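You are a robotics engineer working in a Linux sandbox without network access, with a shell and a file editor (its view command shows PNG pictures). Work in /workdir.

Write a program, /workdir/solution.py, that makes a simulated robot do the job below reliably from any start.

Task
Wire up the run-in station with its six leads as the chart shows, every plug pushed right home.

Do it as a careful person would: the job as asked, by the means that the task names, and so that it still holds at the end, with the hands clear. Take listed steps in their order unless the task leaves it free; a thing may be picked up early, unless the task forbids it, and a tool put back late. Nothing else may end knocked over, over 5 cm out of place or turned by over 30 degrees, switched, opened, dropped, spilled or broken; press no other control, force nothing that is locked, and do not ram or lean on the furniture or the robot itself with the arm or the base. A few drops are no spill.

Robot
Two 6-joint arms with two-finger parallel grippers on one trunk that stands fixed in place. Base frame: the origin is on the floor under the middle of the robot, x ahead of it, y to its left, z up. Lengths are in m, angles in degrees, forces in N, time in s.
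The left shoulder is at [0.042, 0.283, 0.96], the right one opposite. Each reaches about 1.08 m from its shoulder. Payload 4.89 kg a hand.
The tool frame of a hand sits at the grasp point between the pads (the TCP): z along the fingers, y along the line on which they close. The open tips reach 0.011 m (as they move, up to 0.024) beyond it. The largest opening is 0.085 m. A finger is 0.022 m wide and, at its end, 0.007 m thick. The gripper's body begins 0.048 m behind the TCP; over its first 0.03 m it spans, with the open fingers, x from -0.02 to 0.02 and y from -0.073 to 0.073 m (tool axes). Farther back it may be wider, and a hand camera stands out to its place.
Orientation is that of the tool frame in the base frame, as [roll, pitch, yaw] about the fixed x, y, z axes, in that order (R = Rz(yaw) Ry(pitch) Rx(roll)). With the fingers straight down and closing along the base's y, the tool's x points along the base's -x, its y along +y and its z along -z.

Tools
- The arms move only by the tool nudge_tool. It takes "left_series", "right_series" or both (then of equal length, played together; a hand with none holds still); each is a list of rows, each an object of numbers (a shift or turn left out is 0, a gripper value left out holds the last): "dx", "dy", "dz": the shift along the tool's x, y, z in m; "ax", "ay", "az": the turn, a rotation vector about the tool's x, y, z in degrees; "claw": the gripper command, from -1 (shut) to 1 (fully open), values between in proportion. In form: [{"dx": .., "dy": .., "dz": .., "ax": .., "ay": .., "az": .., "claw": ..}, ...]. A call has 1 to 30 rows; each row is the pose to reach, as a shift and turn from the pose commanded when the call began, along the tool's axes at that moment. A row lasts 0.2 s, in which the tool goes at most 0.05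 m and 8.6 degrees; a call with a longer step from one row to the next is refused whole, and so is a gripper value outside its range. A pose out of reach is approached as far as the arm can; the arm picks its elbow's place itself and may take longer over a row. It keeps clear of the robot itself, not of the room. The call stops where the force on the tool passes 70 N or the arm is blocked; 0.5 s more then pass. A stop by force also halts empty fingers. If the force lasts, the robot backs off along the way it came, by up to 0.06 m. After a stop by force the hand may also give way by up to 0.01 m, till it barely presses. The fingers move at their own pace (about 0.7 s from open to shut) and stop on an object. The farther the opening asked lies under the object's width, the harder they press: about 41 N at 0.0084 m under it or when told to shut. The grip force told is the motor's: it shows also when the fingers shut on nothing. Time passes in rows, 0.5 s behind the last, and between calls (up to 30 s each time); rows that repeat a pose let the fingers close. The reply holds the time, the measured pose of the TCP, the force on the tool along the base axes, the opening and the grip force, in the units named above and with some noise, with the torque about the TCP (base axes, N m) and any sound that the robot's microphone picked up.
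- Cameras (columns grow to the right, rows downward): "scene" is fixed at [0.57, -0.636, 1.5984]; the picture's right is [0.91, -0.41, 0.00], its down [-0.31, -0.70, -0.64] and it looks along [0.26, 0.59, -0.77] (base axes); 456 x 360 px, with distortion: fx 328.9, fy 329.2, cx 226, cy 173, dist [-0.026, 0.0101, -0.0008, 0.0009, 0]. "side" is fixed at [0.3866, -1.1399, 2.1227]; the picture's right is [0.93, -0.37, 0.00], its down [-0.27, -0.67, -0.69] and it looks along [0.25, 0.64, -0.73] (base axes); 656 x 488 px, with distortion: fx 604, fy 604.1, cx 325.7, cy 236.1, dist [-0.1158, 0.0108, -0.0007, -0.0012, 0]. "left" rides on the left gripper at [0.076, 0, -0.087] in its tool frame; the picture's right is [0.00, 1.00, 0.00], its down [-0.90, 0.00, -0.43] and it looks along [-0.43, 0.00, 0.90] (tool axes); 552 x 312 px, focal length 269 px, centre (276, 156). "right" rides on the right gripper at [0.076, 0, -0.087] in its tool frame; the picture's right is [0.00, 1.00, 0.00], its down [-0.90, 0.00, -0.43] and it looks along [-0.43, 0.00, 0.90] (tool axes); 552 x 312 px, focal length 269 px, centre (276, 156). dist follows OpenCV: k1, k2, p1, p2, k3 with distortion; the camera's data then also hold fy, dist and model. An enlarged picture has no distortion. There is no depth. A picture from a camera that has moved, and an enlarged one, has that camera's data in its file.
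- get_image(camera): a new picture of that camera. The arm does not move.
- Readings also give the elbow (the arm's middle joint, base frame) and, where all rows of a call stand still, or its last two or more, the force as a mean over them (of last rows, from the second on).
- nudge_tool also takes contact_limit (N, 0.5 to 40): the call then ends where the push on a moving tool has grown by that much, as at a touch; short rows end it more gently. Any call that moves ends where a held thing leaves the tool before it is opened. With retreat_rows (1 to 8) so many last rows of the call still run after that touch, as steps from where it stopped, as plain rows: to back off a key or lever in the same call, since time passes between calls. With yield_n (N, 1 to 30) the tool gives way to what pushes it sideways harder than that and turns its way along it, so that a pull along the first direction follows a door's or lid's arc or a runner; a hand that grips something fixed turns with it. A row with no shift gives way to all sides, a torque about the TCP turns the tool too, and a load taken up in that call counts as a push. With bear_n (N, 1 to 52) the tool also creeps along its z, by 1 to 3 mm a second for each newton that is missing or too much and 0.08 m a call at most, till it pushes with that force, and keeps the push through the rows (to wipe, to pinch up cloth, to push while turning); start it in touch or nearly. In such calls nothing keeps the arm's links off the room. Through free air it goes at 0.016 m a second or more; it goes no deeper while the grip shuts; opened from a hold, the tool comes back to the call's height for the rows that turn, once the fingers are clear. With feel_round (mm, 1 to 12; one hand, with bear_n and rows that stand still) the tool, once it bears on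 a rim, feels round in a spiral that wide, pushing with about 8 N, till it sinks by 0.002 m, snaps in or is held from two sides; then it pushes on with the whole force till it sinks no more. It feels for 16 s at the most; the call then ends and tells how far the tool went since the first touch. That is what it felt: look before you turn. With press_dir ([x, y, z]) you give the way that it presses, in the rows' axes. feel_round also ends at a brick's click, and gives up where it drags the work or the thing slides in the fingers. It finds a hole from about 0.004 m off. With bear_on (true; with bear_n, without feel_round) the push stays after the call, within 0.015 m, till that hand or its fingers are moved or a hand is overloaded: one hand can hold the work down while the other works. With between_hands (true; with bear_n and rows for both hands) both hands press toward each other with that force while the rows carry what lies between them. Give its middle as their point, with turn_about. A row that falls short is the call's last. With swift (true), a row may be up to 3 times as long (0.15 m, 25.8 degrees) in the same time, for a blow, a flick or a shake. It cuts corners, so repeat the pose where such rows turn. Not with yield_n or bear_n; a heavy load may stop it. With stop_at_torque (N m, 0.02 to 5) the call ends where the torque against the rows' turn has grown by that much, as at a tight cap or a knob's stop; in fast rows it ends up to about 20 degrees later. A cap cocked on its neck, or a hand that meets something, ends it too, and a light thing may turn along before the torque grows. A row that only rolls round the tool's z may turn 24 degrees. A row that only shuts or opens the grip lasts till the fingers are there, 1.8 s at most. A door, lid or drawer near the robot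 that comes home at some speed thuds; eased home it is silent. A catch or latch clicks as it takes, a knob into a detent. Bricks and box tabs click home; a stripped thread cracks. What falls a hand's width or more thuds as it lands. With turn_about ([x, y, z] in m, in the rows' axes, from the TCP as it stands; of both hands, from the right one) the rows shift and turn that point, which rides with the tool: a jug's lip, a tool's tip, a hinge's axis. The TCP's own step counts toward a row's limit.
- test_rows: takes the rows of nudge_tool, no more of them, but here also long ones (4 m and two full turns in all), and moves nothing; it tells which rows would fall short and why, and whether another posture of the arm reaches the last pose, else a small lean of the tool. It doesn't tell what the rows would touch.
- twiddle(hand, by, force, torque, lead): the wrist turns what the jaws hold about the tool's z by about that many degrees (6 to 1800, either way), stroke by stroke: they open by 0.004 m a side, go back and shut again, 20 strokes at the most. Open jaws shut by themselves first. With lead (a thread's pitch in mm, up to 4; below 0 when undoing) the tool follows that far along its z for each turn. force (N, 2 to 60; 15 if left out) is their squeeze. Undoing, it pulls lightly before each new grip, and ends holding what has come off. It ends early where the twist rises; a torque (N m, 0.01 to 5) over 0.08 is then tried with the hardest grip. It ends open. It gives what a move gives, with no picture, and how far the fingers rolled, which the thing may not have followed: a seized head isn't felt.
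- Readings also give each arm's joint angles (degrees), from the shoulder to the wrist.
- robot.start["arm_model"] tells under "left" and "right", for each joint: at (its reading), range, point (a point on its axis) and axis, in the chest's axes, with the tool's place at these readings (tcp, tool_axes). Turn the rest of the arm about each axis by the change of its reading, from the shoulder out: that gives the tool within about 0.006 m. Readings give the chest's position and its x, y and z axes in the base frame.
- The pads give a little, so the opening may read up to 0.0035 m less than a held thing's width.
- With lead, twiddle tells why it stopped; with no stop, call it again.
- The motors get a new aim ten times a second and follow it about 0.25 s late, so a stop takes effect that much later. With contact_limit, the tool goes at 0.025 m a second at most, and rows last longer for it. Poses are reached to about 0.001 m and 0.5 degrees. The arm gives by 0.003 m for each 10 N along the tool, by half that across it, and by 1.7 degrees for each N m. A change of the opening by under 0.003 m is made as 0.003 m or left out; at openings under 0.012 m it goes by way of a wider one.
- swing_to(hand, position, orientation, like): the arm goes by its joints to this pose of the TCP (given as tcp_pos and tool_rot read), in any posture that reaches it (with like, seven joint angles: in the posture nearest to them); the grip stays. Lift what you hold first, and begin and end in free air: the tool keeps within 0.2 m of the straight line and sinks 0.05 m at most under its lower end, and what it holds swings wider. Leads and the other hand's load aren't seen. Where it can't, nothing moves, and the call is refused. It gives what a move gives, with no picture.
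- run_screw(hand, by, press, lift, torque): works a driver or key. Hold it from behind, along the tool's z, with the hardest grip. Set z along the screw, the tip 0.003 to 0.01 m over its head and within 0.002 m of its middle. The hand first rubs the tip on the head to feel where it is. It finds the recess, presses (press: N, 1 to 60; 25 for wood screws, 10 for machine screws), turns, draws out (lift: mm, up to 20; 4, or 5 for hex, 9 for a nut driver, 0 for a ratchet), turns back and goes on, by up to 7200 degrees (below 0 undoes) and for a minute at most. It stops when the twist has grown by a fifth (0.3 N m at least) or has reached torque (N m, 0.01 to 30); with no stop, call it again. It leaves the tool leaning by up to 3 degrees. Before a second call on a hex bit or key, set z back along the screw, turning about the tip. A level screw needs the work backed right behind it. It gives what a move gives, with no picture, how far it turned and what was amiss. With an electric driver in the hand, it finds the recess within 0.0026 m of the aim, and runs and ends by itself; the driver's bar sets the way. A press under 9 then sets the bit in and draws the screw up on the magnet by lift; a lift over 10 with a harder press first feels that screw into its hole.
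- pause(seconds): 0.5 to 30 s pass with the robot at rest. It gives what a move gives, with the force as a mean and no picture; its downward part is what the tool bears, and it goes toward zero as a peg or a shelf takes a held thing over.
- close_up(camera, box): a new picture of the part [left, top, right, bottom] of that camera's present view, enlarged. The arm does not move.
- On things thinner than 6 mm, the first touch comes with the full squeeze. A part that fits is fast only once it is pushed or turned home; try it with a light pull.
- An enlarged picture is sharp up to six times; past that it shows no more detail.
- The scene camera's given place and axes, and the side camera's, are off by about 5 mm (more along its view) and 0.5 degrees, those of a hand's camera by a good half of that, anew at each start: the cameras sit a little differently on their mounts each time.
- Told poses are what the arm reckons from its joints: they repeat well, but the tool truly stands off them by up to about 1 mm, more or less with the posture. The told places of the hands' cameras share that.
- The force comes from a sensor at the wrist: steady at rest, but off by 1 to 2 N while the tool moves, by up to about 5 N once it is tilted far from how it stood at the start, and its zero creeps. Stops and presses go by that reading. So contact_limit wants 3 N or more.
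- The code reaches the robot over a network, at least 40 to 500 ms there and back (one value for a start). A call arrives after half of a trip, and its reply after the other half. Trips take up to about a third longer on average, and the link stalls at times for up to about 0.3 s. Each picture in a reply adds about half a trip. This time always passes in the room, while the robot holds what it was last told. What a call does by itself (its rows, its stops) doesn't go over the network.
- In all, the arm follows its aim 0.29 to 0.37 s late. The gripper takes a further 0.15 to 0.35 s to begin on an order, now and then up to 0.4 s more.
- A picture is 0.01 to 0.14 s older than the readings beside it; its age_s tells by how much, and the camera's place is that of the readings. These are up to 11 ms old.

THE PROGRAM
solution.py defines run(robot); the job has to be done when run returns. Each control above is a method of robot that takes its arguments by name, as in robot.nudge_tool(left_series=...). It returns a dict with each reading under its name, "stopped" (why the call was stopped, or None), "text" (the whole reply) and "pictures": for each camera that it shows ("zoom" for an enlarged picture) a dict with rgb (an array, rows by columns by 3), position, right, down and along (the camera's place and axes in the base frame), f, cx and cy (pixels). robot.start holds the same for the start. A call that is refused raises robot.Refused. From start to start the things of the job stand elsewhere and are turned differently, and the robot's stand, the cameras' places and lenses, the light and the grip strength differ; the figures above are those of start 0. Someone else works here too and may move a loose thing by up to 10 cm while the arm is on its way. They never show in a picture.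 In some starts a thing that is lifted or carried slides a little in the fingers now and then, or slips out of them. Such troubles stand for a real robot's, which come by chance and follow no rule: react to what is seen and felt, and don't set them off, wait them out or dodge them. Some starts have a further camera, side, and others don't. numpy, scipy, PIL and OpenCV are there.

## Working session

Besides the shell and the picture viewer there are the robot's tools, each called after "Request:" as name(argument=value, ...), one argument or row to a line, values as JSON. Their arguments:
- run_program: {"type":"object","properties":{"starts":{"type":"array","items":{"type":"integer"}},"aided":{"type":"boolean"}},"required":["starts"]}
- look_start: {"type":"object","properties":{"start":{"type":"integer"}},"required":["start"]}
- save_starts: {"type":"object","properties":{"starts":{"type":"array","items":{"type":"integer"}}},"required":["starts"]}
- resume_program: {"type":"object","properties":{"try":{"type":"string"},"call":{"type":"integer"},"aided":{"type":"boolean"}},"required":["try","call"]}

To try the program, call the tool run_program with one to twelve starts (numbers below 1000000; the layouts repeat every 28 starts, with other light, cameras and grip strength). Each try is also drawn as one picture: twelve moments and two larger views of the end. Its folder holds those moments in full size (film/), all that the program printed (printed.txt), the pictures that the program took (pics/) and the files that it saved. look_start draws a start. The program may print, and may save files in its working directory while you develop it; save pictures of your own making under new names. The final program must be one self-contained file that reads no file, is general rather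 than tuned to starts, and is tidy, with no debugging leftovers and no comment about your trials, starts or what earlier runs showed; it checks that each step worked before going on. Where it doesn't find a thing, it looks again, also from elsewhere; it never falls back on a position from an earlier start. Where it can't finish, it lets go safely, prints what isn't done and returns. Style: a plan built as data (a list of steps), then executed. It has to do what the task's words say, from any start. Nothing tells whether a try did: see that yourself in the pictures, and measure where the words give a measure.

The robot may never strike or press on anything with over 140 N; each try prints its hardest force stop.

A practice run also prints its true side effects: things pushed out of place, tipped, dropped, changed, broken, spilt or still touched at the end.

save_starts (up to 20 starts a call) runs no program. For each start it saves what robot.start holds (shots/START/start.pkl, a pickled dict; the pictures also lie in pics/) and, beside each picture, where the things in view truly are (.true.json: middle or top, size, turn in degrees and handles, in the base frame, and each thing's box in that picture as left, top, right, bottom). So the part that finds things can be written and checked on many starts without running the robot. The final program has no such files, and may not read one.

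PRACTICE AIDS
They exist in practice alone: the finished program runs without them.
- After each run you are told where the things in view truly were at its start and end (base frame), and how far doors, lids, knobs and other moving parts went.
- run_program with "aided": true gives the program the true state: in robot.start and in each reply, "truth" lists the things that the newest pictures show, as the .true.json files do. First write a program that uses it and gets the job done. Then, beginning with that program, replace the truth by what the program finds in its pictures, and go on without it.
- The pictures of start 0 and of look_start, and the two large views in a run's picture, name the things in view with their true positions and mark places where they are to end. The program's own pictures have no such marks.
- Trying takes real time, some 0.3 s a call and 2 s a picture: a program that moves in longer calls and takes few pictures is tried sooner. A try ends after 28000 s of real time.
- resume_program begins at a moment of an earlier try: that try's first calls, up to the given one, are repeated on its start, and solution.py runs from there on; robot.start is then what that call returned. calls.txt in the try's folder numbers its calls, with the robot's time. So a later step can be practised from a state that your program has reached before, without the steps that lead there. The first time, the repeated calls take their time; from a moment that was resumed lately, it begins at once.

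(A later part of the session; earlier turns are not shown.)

View /workdir/view/m.png

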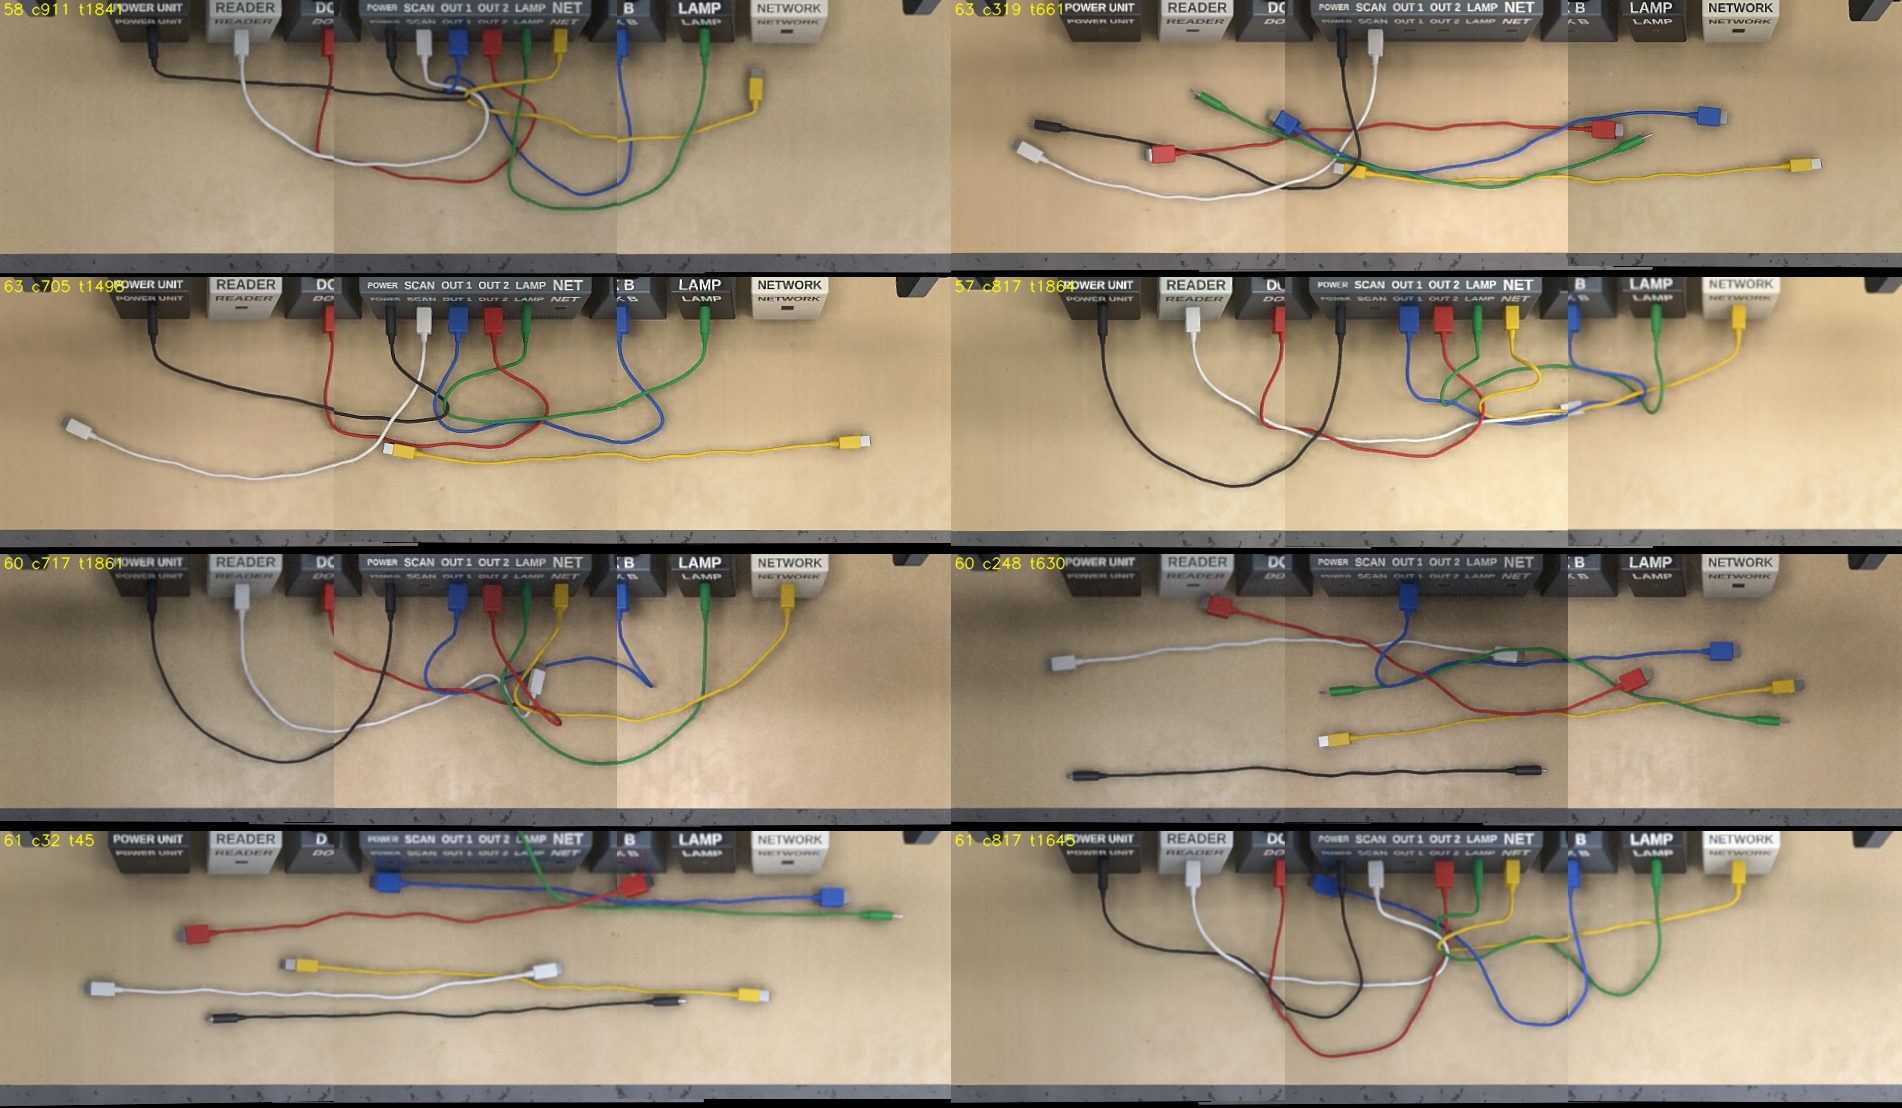

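```bash
cd /workdir/dev && cat > ins.py <<'EOF'
import sys,glob,re,collections,numpy as np
np.set_printoptions(precision=1,suppress=True,linewidth=200)
def nums(s): return [float(x) for x in re.findall(r'-?\d+\.?\d*(?:e-?\d+)?',s)]
R=collections.defaultdict(list); odd=[]; SO=collections.defaultdict(list); HV=collections.defaultdict(list); T=[]
for d in sorted(sum([glob.glob(f'/workdir/runs/{a}*') for a in sys.argv[1:]],[])):
    cur=None; lead=None
    for l in open(d+'/notes.txt'):
        w=l.split()
        if w[2]=='hover': HV[w[3]].append(nums(l.split(w[3])[1]))
        if w[2]=='touch' and len(w)==4: T.append(float(w[3]))
        if w[2]=='in':
            lead=w[4]; n=nums(l.split(lead)[1]); cur=dict(ch=n[:6],m=n[6],held=n[7:10],felt=0,f=None,call=w[0],log=[])
        if w[2]=='standing': SO[' '.join(w[4:]).split('[')[0]].append(nums(l.split('[')[1]))
        if cur is None: continue
        if w[2]=='entered': cur['e']=float(w[3]); cur['f']=12 if w[-1]!='0' else None
        if w[2]=='felt': cur['felt']=1; cur['fd']=float(w[3]); cur['f']=12 if w[-1]!='0' else None
        if w[2]=='pressed' and w[-1]!='0' and cur['f'] is None: cur['f']=int(w[3])
        if w[2]=='seated':
            n=nums(l.split('seated')[1]); R[lead].append(cur['ch']+[cur['m']*100]+n[3:]+[cur['felt'],cur['f'] or 99,cur['e']])
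            if cur['felt'] or not cur['f'] or cur['m']>.3: odd.append((d[-2:],cur['call'],lead,cur['ch'],cur['m'],'e',cur['e'],'off',n[3:],cur['f']))
for c,r in R.items():
    r=np.array(r); print(c,len(r),'fit mean',r[:,:7].mean(0),'sd',r[:,:7].std(0),'| off',np.median(r[:,7:10],0),r[:,7:10].std(0),'felt',int(r[:,10].sum()),dict(collections.Counter(r[:,11].astype(int).tolist())))
for c,r in HV.items(): r=np.array(r); print('hover',c,np.median(r[:,[0,1,5]],0),r[:,[0,1,5]].std(0),np.percentile(r[:,6],[50,90,100])*100)
print('touch',np.percentile(T,[0,10,50,90,100]))
print('standing',' | '.join(f"{k}{[(x[0],x[3]) for x in v][:4]}" for k,v in SO.items()))
if '-v' in sys.argv:
    for o in odd: print(*o)
EOF
python ins.py 016 -v; grep -h "move aside" ../runs/016*/notes.txt | grep -v "(0,)" | cut -c1-120
```

```text
white 11 fit mean [ 0.2 -0.1 -0.   0.4  1.2  0.1 14.1] sd [0.6 0.3 0.2 1.2 0.8 0.2 2.9] | off [-0.7  0.   0.4] [1.3 0.4 0.3] felt 1 {26: 9, 12: 1, 38: 1}
red 14 fit mean [ 0.3 -0.2  0.1 -0.4 -0.3  0.  12.9] sd [0.9 0.3 0.3 1.4 0.5 0.2 3.6] | off [-0.2  0.3  1.1] [1.5 0.8 1.1] felt 8 {26: 9, 38: 5}
blue 13 fit mean [ 0.3 -0.1  0.   0.5  0.1  0.  12.5] sd [0.8 0.2 0.3 0.9 0.1 0.1 4.2] | off [-0.4  0.   1.2] [2.5 0.9 1.8] felt 9 {99: 2, 26: 6, 46: 2, 38: 3}
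black 14 fit mean [ 0.6 -0.1  0.1  0.   1.  -0.1 16.7] sd [0.6 0.3 0.2 0.  0.4 0.1 1.3] | off [ 0.6  0.  -0.3] [1.2 0.6 0.8] felt 1 {26: 12, 12: 2}
yellow 12 fit mean [ 1.1 -0.2  0.4  0.1 -0.4  0.1 14.4] sd [0.8 0.2 0.2 0.3 0.5 0.1 1.8] | off [-0.9  0.2  0.2] [1.8 0.3 0.7] felt 1 {26: 9, 99: 1, 38: 1, 12: 1}
green 12 fit mean [ 0.8 -0.2  0.4  0.  -0.4  0.1 11.9] sd [0.6 0.3 0.2 0.  0.1 0.1 2.9] | off [ 0.7  0.1 -0.1] [2.  0.3 0.9] felt 0 {26: 10, 12: 1, 99: 1}
hover white [-0.3  0.  -0.1] [2.4 1.8 1.2] [12. 27. 40.]
hover red [-0.8  0.   0.1] [0.6 0.2 0.5] [15.  18.7 21. ]
hover blue [-0.9 -0.1 -0.2] [1.  0.3 0.6] [16. 22. 47.]
hover black [-0.2 -0.1  0. ] [0.8 0.3 0.3] [13.  16.4 19. ]
hover yellow [-0.5  0.  -0.1] [0.7 0.3 0.3] [12.  23.6 31. ]
hover green [-0.4  0.  -0.1] [0.6 0.3 0.2] [ 8. 10. 12.]
touch [-1.  -0.6  0.   0.7  2.6]
standing DRIVER OUT 1 [(0.8, 0.09), (-4.3, 0.12), (1.5, 0.27), (1.6, 0.26)] | DRIVER NET [(-6.3, 0.12), (0.5, 0.11), (0.1, 0.11), (0.4, 0.11)] | NETWORK [(-0.1, 0.1), (0.3, 0.1)] | LAMP [(5.0, 0.24), (-3.5, 0.08), (-3.3, 0.08), (3.8, 0.26)] | DOCK B [(1.7, 0.29), (2.1, 0.3)] | DRIVER LAMP [(1.3, 0.09), (1.2, 0.09)] | DRIVER OUT 2 [(-0.5, 0.13), (-1.0, 0.13)] | DRIVER SCAN [(-0.6, 0.09), (-0.5, 0.09)] | DRIVER POWER [(1.1, 0.08), (1.1, 0.08)] | DOCK A [(0.7, 0.24), (0.5, 0.14)] | READER [(-0.6, 0.11), (-0.2, 0.09)] | POWER UNIT [(1.1, 0.07), (0.8, 0.09)]
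56 757 blue [0.9, -0.2, 0.2, -0.1, -0.0, 0.1] 0.1 e 0.2 off [-1.8, 1.8, 5.2] None
57 354 red [2.5, -0.4, 1.0, -5.5, -1.3, -0.1] 0.16 e 2.0 off [-2.2, 1.4, -0.9] 26
57 403 yellow [2.1, -0.3, 0.5, 0.2, 0.3, 0.1] 0.18 e 1.9 off [-5.5, 0.8, 0.9] None
57 527 red [0.3, -0.0, 0.1, 0.0, -0.2, -0.0] 0.12 e 1.5 off [0.1, 1.4, 1.1] 38
57 695 blue [0.6, -0.2, 0.1, 0.7, 0.3, 0.0] 0.13 e -1.9 off [1.9, 1.3, 1.2] 46
58 522 blue [-0.3, -0.4, 0.0, 3.3, -0.0, 0.2] 0.23 e 2.4 off [7.7, 0.2, -1.3] 46
58 727 blue [-0.4, -0.0, -0.2, 0.1, 0.0, 0.1] 0.1 e -1.6 off [2.0, -0.6, 2.9] 38
59 120 red [0.1, 0.1, 0.0, 0.2, -0.2, -0.0] 0.11 e 2.5 off [-0.7, 0.2, 2.9] 26
59 374 blue [-0.8, 0.3, -0.3, 0.3, 0.1, -0.0] 0.1 e -1.1 off [-0.9, -0.1, 1.8] 26
59 541 blue [1.3, 0.1, 0.3, 1.4, 0.0, -0.1] 0.1 e -0.3 off [-0.4, -1.1, 4.9] None
59 594 red [0.7, 0.2, 0.2, -0.6, -0.3, 0.1] 0.12 e 2.3 off [0.1, -0.2, 1.7] 38
60 207 blue [0.6, -0.1, 0.1, -0.3, 0.0, 0.1] 0.11 e 1.6 off [1.4, 1.9, 2.3] 38
60 616 red [0.2, -0.3, 0.0, -0.4, -0.3, 0.2] 0.12 e 1.7 off [-0.0, 2.3, 2.2] 26
61 365 red [-0.4, 0.4, -0.3, 0.0, 0.6, -0.2] 0.11 e 0.4 off [2.0, -1.2, 1.7] 38
61 644 blue [0.2, 0.2, -0.0, -0.0, 0.1, -0.2] 0.1 e 0.0 off [1.5, -0.1, 1.5] 38
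63 516 black [1.8, -0.3, 0.5, 0.0, 1.1, 0.2] 0.17 e 2.1 off [2.3, 2.0, -2.6] 26
63 602 red [0.6, -0.4, 0.2, 0.3, -0.3, -0.1] 0.11 e 1.8 off [4.0, 1.5, 2.6] 38
63 656 green [0.6, -0.2, 0.3, -0.0, -0.4, -0.1] 0.13 e 8.8 off [6.2, 0.3, 2.1] None
63 750 white [0.0, -0.2, 0.1, 4.2, -0.4, 0.2] 0.21 e 0.8 off [3.2, -0.3, 0.4] 38
64 650 blue [0.6, -0.1, 0.2, 0.2, -0.2, 0.0] 0.1 e 1.5 off [-0.7, -0.4, 1.2] 26
64 676 red [0.4, -0.1, 0.1, 0.3, -0.1, -0.3] 0.12 e -1.8 off [-0.2, 0.8, 2.6] 38
829 v237 move aside yellow [-130.7  219.2    7.4] [-160.   229.2    6. ] 78.0 [ 55. -55.]
```

```bash
cd /workdir && ls && wc -l src/*.py dev/*.py && cat build.sh && cat dev/hook.py && cat src/1_model.py
```

```text
build.sh
dev
mont.py
pics
runs
shots
solution.py
src
start0
view
   253 src/1_model.py
   189 src/2_station.py
   220 src/3_plugs.py
   177 src/4_hands.py
    59 src/5_setup.py
   193 src/6_leads.py
   450 src/7_moves.py
   130 src/8_plan.py
    38 dev/ba.py
    25 dev/ba2.py
    39 dev/base.py
    14 dev/collect.py
    25 dev/e1.py
    27 dev/e2.py
    23 dev/e3.py
    27 dev/e4.py
    27 dev/e5.py
    30 dev/e6.py
    20 dev/e7.py
    23 dev/e8.py
    25 dev/geo.py
    12 dev/held.py
    50 dev/hook.py
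    27 dev/ins.py
    36 dev/lib.py
    10 dev/ortho.py
    19 dev/ov.py
    15 dev/rakes.py
    17 dev/reach.py
    15 dev/sheet.py
    36 dev/t.py
    20 dev/t10.py
    21 dev/t11.py
    40 dev/t2.py
    20 dev/t3.py
    29 dev/t4.py
    11 dev/t5.py
     9 dev/t6.py
    28 dev/t7.py
    20 dev/t8.py
    16 dev/t9.py
  2465 total
#!/bin/sh
cd /workdir && cat src/*.py dev/hook.py "$@" > solution.py && python -m py_compile solution.py && rm -rf __pycache__


# ---- development logging (not part of the final program)
import pickle as _pickle, sys as _sys, time as _time
_LOG = open('views.pkl', 'wb')
_picture = Hand.picture
def _logged(self, point=None, zoom=1.0):
    view = _picture(self, point, zoom)
    f = _sys._getframe(1); names = []
    while f is not None and len(names) < 3: names.append(f.f_code.co_name); f = f.f_back
    truth = [dict(t, pose=inverse(self.station) @ frame(t['centre'], turn(t['yaw'] + 90))) for t in self.cell.reply.get('truth') or [] if 'plug' in t['name']]
    d = dict(view.__dict__, rgb=cv2.imencode('.png', view.rgb)[1], tag='<'.join(names), side=self.side, truth=truth, point=point,
             station=self.station, mount=self.mount, clock=self.cell.reply['clock'], plugged=[s.name for s in self.cell.plugged], call=_N[0])
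    _pickle.dump(d, _LOG); _LOG.flush(); view.index = _N[1]; _N[1] += 1
    return view
Hand.picture = _logged
_N = [0, 0]
_call = Cell.call
_CALLS = open('moves.txt', 'w')
def _counted(self, tool, **a):
    r = _call(self, tool, **a); _N[0] += 1
    if tool not in ('close_up', 'get_image'):
        h = self.both[int('right_series' in a)]; p = h.pose
        f = _sys._getframe(1); names = []
        while f is not None and len(names) < 2:
            if f.f_code.co_name not in ('nudge', 'move', 'shift'): names.append(f.f_code.co_name)
            f = f.f_back
        extra = [l[:90] for l in r['text'].split('\n') if not l.startswith(('left', 'right', 'chest', 'clock'))]
        print(_N[0], r['clock'], h.side[0], '<'.join(names), np.round(p[:3, 3] * 1e3, 1), np.round(angles(p @ inverse(frame(rotation=fingers_down()))), 1), 'F', np.round(h.force, 1), 'g', round(h.gap * 1e3, 1), h.reading('gripper_force'), *extra, file=_CALLS, flush=True)
    return r
Cell.call = _counted
np.set_printoptions(precision=1, suppress=True, linewidth=200)
_NOTES = open('notes.txt', 'w')
def note(*a): print(_N[0], f'v{_N[1]}', *a, file=_NOTES, flush=True)
_STAT = Counter()
_note = note
def note(*a):
    _note(*a); _STAT[a[0]] += 1
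    if a[0] == 'SETBACK': _STAT['why'] = (_STAT['why'] or []) + [str(a[1])[:34]]
_make_plan = make_plan
_CELL = []
def make_plan(cell):
    _CELL[:] = [cell]; _STAT['rounds'] += 1
    if _STAT['SETBACK'] >= 10 or cell.reply['clock'] > 2000 or _STAT['rounds'] > 18: return []
    return _make_plan(cell)
_run = run
def run(robot):
    _run(robot)
    cell = _CELL[0]
    print('t', round(cell.reply['clock']), 'snaps', cell.snaps, {k: _STAT[k] for k in ('rake', 'move aside', 'felt', 'brushed', 'from behind', 'SETBACK') if _STAT[k]})
"""Wire up the run-in station: six leads, twelve plugs, each pushed right home.

All work is planned in the station's frame: the origin lies on the table under
the middle of the driver's front, x points into the units, y to the left, z up.
A plug's frame lies in the middle of its body, with x toward its tip.
Lengths are in m, angles in degrees, forces in N.
"""
from collections import Counter, namedtuple
from functools import lru_cache
from itertools import islice, product

import cv2
import numpy as np
from scipy.optimize import least_squares
from scipy.spatial.transform import Rotation

MM = 0.001

# ---------------------------------------------------------------- the station

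Unit = namedtuple("Unit", "y width depth colour")
Shape = namedtuple("Shape", "length width height tip tip_width tip_height round")
Socket = namedtuple("Socket", "name lead y pale")

UNITS = {
    "POWER UNIT": Unit(0.385, 0.086, 0.130, (50, 50, 52)),
    "READER": Unit(0.285, 0.074, 0.100, (190, 192, 195)),
    "DOCK A": Unit(0.183, 0.090, 0.180, (80, 90, 105)),
    "DRIVER": Unit(0.0, 0.236, 0.090, (85, 95, 110)),
    "DOCK B": Unit(-0.183, 0.090, 0.180, (80, 90, 105)),
    "LAMP": Unit(-0.280, 0.064, 0.070, (45, 45, 48)),
    "NETWORK": Unit(-0.372, 0.080, 0.070, (215, 210, 195)),
}
# The wiring chart, in the order of the driver's sockets: socket, lead, unit.
CHART = [
    ("POWER", "black", "POWER UNIT"),
    ("SCAN", "white", "READER"),
    ("OUT 1", "blue", "DOCK B"),
    ("OUT 2", "red", "DOCK A"),
    ("LAMP", "green", "LAMP"),
    ("NET", "yellow", "NETWORK"),
]
SHAPES = {
    "black": Shape(0.030, 0.0115, 0.0115, 0.009, 0.0055, 0.0055, True),
    "white": Shape(0.027, 0.016, 0.009, 0.009, 0.012, 0.0045, False),
    "blue": Shape(0.027, 0.021, 0.011, 0.009, 0.014, 0.0045, False),
    "red": Shape(0.027, 0.021, 0.011, 0.009, 0.014, 0.0045, False),
    "green": Shape(0.028, 0.0105, 0.0105, 0.014, 0.0035, 0.0035, True),
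    "yellow": Shape(0.025, 0.0145, 0.012, 0.013, 0.0117, 0.008, False),
}
TABLE_HEIGHT = 0.74
UNIT_HEIGHT = 0.066
SOCKET_HEIGHT = 0.034
SOCKET_PITCH = 0.038
RELIEF = 0.010          # the cone between a plug's body and its cable
CABLE = 0.004
SPAN = 0.43             # how far apart a lead's plugs may be while it stays slack
TABLE_EDGE = -0.255

DRIVER_SOCKETS = [Socket("DRIVER " + name, lead, (2.5 - i) * SOCKET_PITCH, False)
                  for i, (name, lead, _) in enumerate(CHART)]
UNIT_SOCKETS = [Socket(unit, lead, UNITS[unit].y, min(UNITS[unit].colour) > 128)
                for _, lead, unit in CHART]
SOCKETS = DRIVER_SOCKETS + UNIT_SOCKETS


class Setback(Exception):
    """A step did not work out; the robot looks again and plans anew."""


# ------------------------------------------------------------------- geometry

def frame(position=(0, 0, 0), rotation=None):
    pose = np.eye(4)
    pose[:3, 3] = position
    if rotation is not None:
        pose[:3, :3] = rotation
    return pose


def turn(yaw=0.0, pitch=0.0, roll=0.0):
    return Rotation.from_euler("xyz", [roll, pitch, yaw], degrees=True).as_matrix()


def angles(pose):
    """Yaw, pitch and roll of a pose."""
    return Rotation.from_matrix(pose[:3, :3]).as_euler("xyz", degrees=True)[::-1]


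def inverse(pose):
    return frame(-pose[:3, :3].T @ pose[:3, 3], pose[:3, :3].T)


def transform(pose, points):
    return np.asarray(points, float) @ pose[:3, :3].T + pose[:3, 3]


def shifted(pose, shift):
    return frame(shift) @ pose


def apart(one, other):
    return np.linalg.norm(one[:3, 3] - other[:3, 3])


def levelled(pose):
    return frame(pose[:3, 3], turn(angles(pose)[0]))


def twist(vector):
    """The pose for a shift and a rotation vector in degrees."""
    return frame(vector[:3], Rotation.from_rotvec(vector[3:], degrees=True).as_matrix())


def between(start, goal):
    """Shift and rotation vector that lead from start to goal, in start's axes."""
    step = inverse(start) @ goal
    return np.r_[step[:3, 3], Rotation.from_matrix(step[:3, :3]).as_rotvec(degrees=True)]


def course(start, goal, stride, swing):
    """Evenly spaced poses after start, up to goal."""
    step = between(start, goal)
    count = max(1, int(np.ceil(max(np.linalg.norm(step[:3]) / stride, np.linalg.norm(step[3:]) / swing))))
    return [start @ twist(step * (i + 1) / count) for i in range(count)]


def fingers_down(yaw=0.0, tilt=0.0, lean=0.0):
    """A tool facing along yaw, tilted back toward its camera and leaning to the right."""
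    return turn(yaw) @ turn(roll=lean) @ turn(pitch=180 - tilt)


def ramp(value, low, high):
    return np.clip((value - low) / (high - low), 0, 1)


def mouth(socket):
    return np.array([0, socket.y, SOCKET_HEIGHT])


def seated(socket):
    """The pose of a plug that is home in this socket."""
    return frame(mouth(socket) - [SHAPES[socket.lead].length / 2, 0, 0])


def prism(front, back, width, height, is_round, taper=1.0):
    """Corner points of a box, cylinder or cone along x."""
    if is_round:
        around = np.linspace(0, 2 * np.pi, 20, endpoint=False)
        ring = np.c_[np.cos(around), np.sin(around)]
    else:
        ring = np.array(list(product((-1, 1), repeat=2)))
    ring = ring * [width / 2, height / 2]
    return np.vstack([np.c_[np.full(len(ring), x), ring * scale] for x, scale in ((front, 1), (back, taper))])


@lru_cache(None)
def plug_parts(lead):
    """Body, relief and tip of a plug, as convex point sets in its frame."""
    shape = SHAPES[lead]
    half = shape.length / 2
    return (prism(half, -half, shape.width, shape.height, shape.round),
            prism(-half, -half - RELIEF, 0.0075, 0.0075, True, 0.7),
            prism(half + shape.tip, half, shape.tip_width, shape.tip_height, shape.round))


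# -------------------------------------------------------------- the hand's body

CAMERA = frame([0.076, 0, -0.087], turn(pitch=-25.55) @ turn(yaw=90))
FOCAL = 269.0
PICTURE = np.array([552, 312])
FULL_GAP = 0.085
PAD_WIDTH = 0.022
PAD_THICKNESS = 0.0065


def fingertip(gap):
    """How far the fingertips stand out beyond the TCP at an opening."""
    return np.sqrt(0.055 ** 2 - (gap / 2 - 0.0075) ** 2) - 0.031


@lru_cache(64)
def hand_surface(gap):
    """Points on the outside of the gripper and its camera, in the tool frame."""
    tip, half = fingertip(gap) / MM, gap / 2 / MM
    elbow_z, elbow_y = -62 - half * 2 / 3, 61 + half * 0.4
    knuckle = half + 28
    link = np.interp(-40, [elbow_z, tip - 46], [elbow_y, knuckle])
    # Tapered blocks in mm: z from and to, x from and to, half width at either z.
    blocks = [(tip, tip - 38, -11, 11, half + 6.5, half + 6.5),
              (tip - 6.5, tip - 39, -7.5, 7.5, half + 12.5, half + 12.5),
              (tip - 37, tip - 46, -13.5, 13.5, half + 13, knuckle),
              (tip - 46, -40, -13.5, 13.5, knuckle, link),
              (-40, elbow_z, -17.5, 17.5, link, elbow_y),
              (elbow_z, -100, -20, 20, elbow_y, 50),
              (-100, -200, -38, 38, 20, 20),
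              (-100, -200, -25, 25, 38, 38),
              (-83, -120, -57, -33, 15, 15),
              (-83, -120, 30, 92, 25, 25)]
    points = []
    for z0, z1, x0, x1, y0, y1 in blocks:
        grid = np.stack(np.meshgrid(*(np.linspace(0, 1, int(size / 7) + 2)
                                      for size in (x1 - x0, 2 * max(y0, y1), z0 - z1))), -1).reshape(-1, 3)
        a, b, c = grid[(np.abs(grid - 0.5) > 0.499).any(1)].T
        points.append(np.c_[x0 + a * (x1 - x0), (2 * b - 1) * (y0 + c * (y1 - y0)), z0 + c * (z1 - z0)])
    return np.vstack(points) * MM


def obstacles(plugged):
    """Boxes (low corner, high corner) for the units, the chart behind them and the plugs that are in."""
    boxes = [((0, u.y - u.width / 2, 0), (u.depth, u.y + u.width / 2, UNIT_HEIGHT)) for u in UNITS.values()]
    boxes += [((0.012, y - 0.043, 0), (0.18, y + 0.043, 0.080)) for y in (UNITS["DOCK A"].y, UNITS["DOCK B"].y)]
    boxes.append(((0.017, UNITS["LAMP"].y - 0.019, 0), (0.058, UNITS["LAMP"].y + 0.019, 0.160)))
    boxes.append(((0.15, -0.7, 0), (0.6, 0.7, 0.30)))
    for socket in plugged:
        shape = SHAPES[socket.lead]
        size = np.array([shape.length, shape.width / 2, shape.height / 2])
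        boxes.append((mouth(socket) - size, mouth(socket) + size * [0, 1, 1]))
        boxes.append((mouth(socket) - [shape.length + 0.02, 0.003, 0.005], mouth(socket) + [0, 0.003, 0.003]))
    return np.array(boxes, float)


def clearance(pose, gap, boxes, most=0.03):
    """The least distance between the hand and the boxes (below zero where they overlap)."""
    points = transform(pose, hand_surface(round(float(gap), 3)))
    least = most
    near = ((boxes[:, 0] < points.max(0) + most) & (boxes[:, 1] > points.min(0) - most)).all(1)
    for low, high in boxes[near]:
        out = np.maximum(low - points, points - high)
        least = min(least, (np.linalg.norm(np.maximum(out, 0), axis=1) + np.minimum(out.max(1), 0)).min())
    return least


def lowest(pose, gap):
    """The height of the hand's lowest point."""
    return (hand_surface(round(float(gap), 3)) @ pose[2, :3]).min() + pose[2, 3]


def spare_reach(side, pose):
    """How much farther an arm could stretch with its tool at this pose of the base frame."""
    sign = 1 if side == "left" else -1
    axis = pose[:3, 2]
    wrist = pose[:3, 3] - 0.2421 * axis - [0.06, 0.42 * sign, 0.96]
    radius = np.hypot(*wrist[:2])
    if radius < 0.25:
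        return -1.0
    bearing = np.arctan2(wrist[1], wrist[0]) + sign * np.arcsin(0.1333 / radius)
    normal = np.array([-np.sin(bearing), np.cos(bearing), 0])
    link = np.cross(normal, axis)
    link /= -np.linalg.norm(link)
    if abs(np.degrees(np.arctan2(link @ pose[:3, 1], -link @ pose[:3, 0]))) > 168:
        return -1.0
    return 0.817 - np.linalg.norm(wrist + sign * 0.1333 * normal - 0.0997 * link)
```

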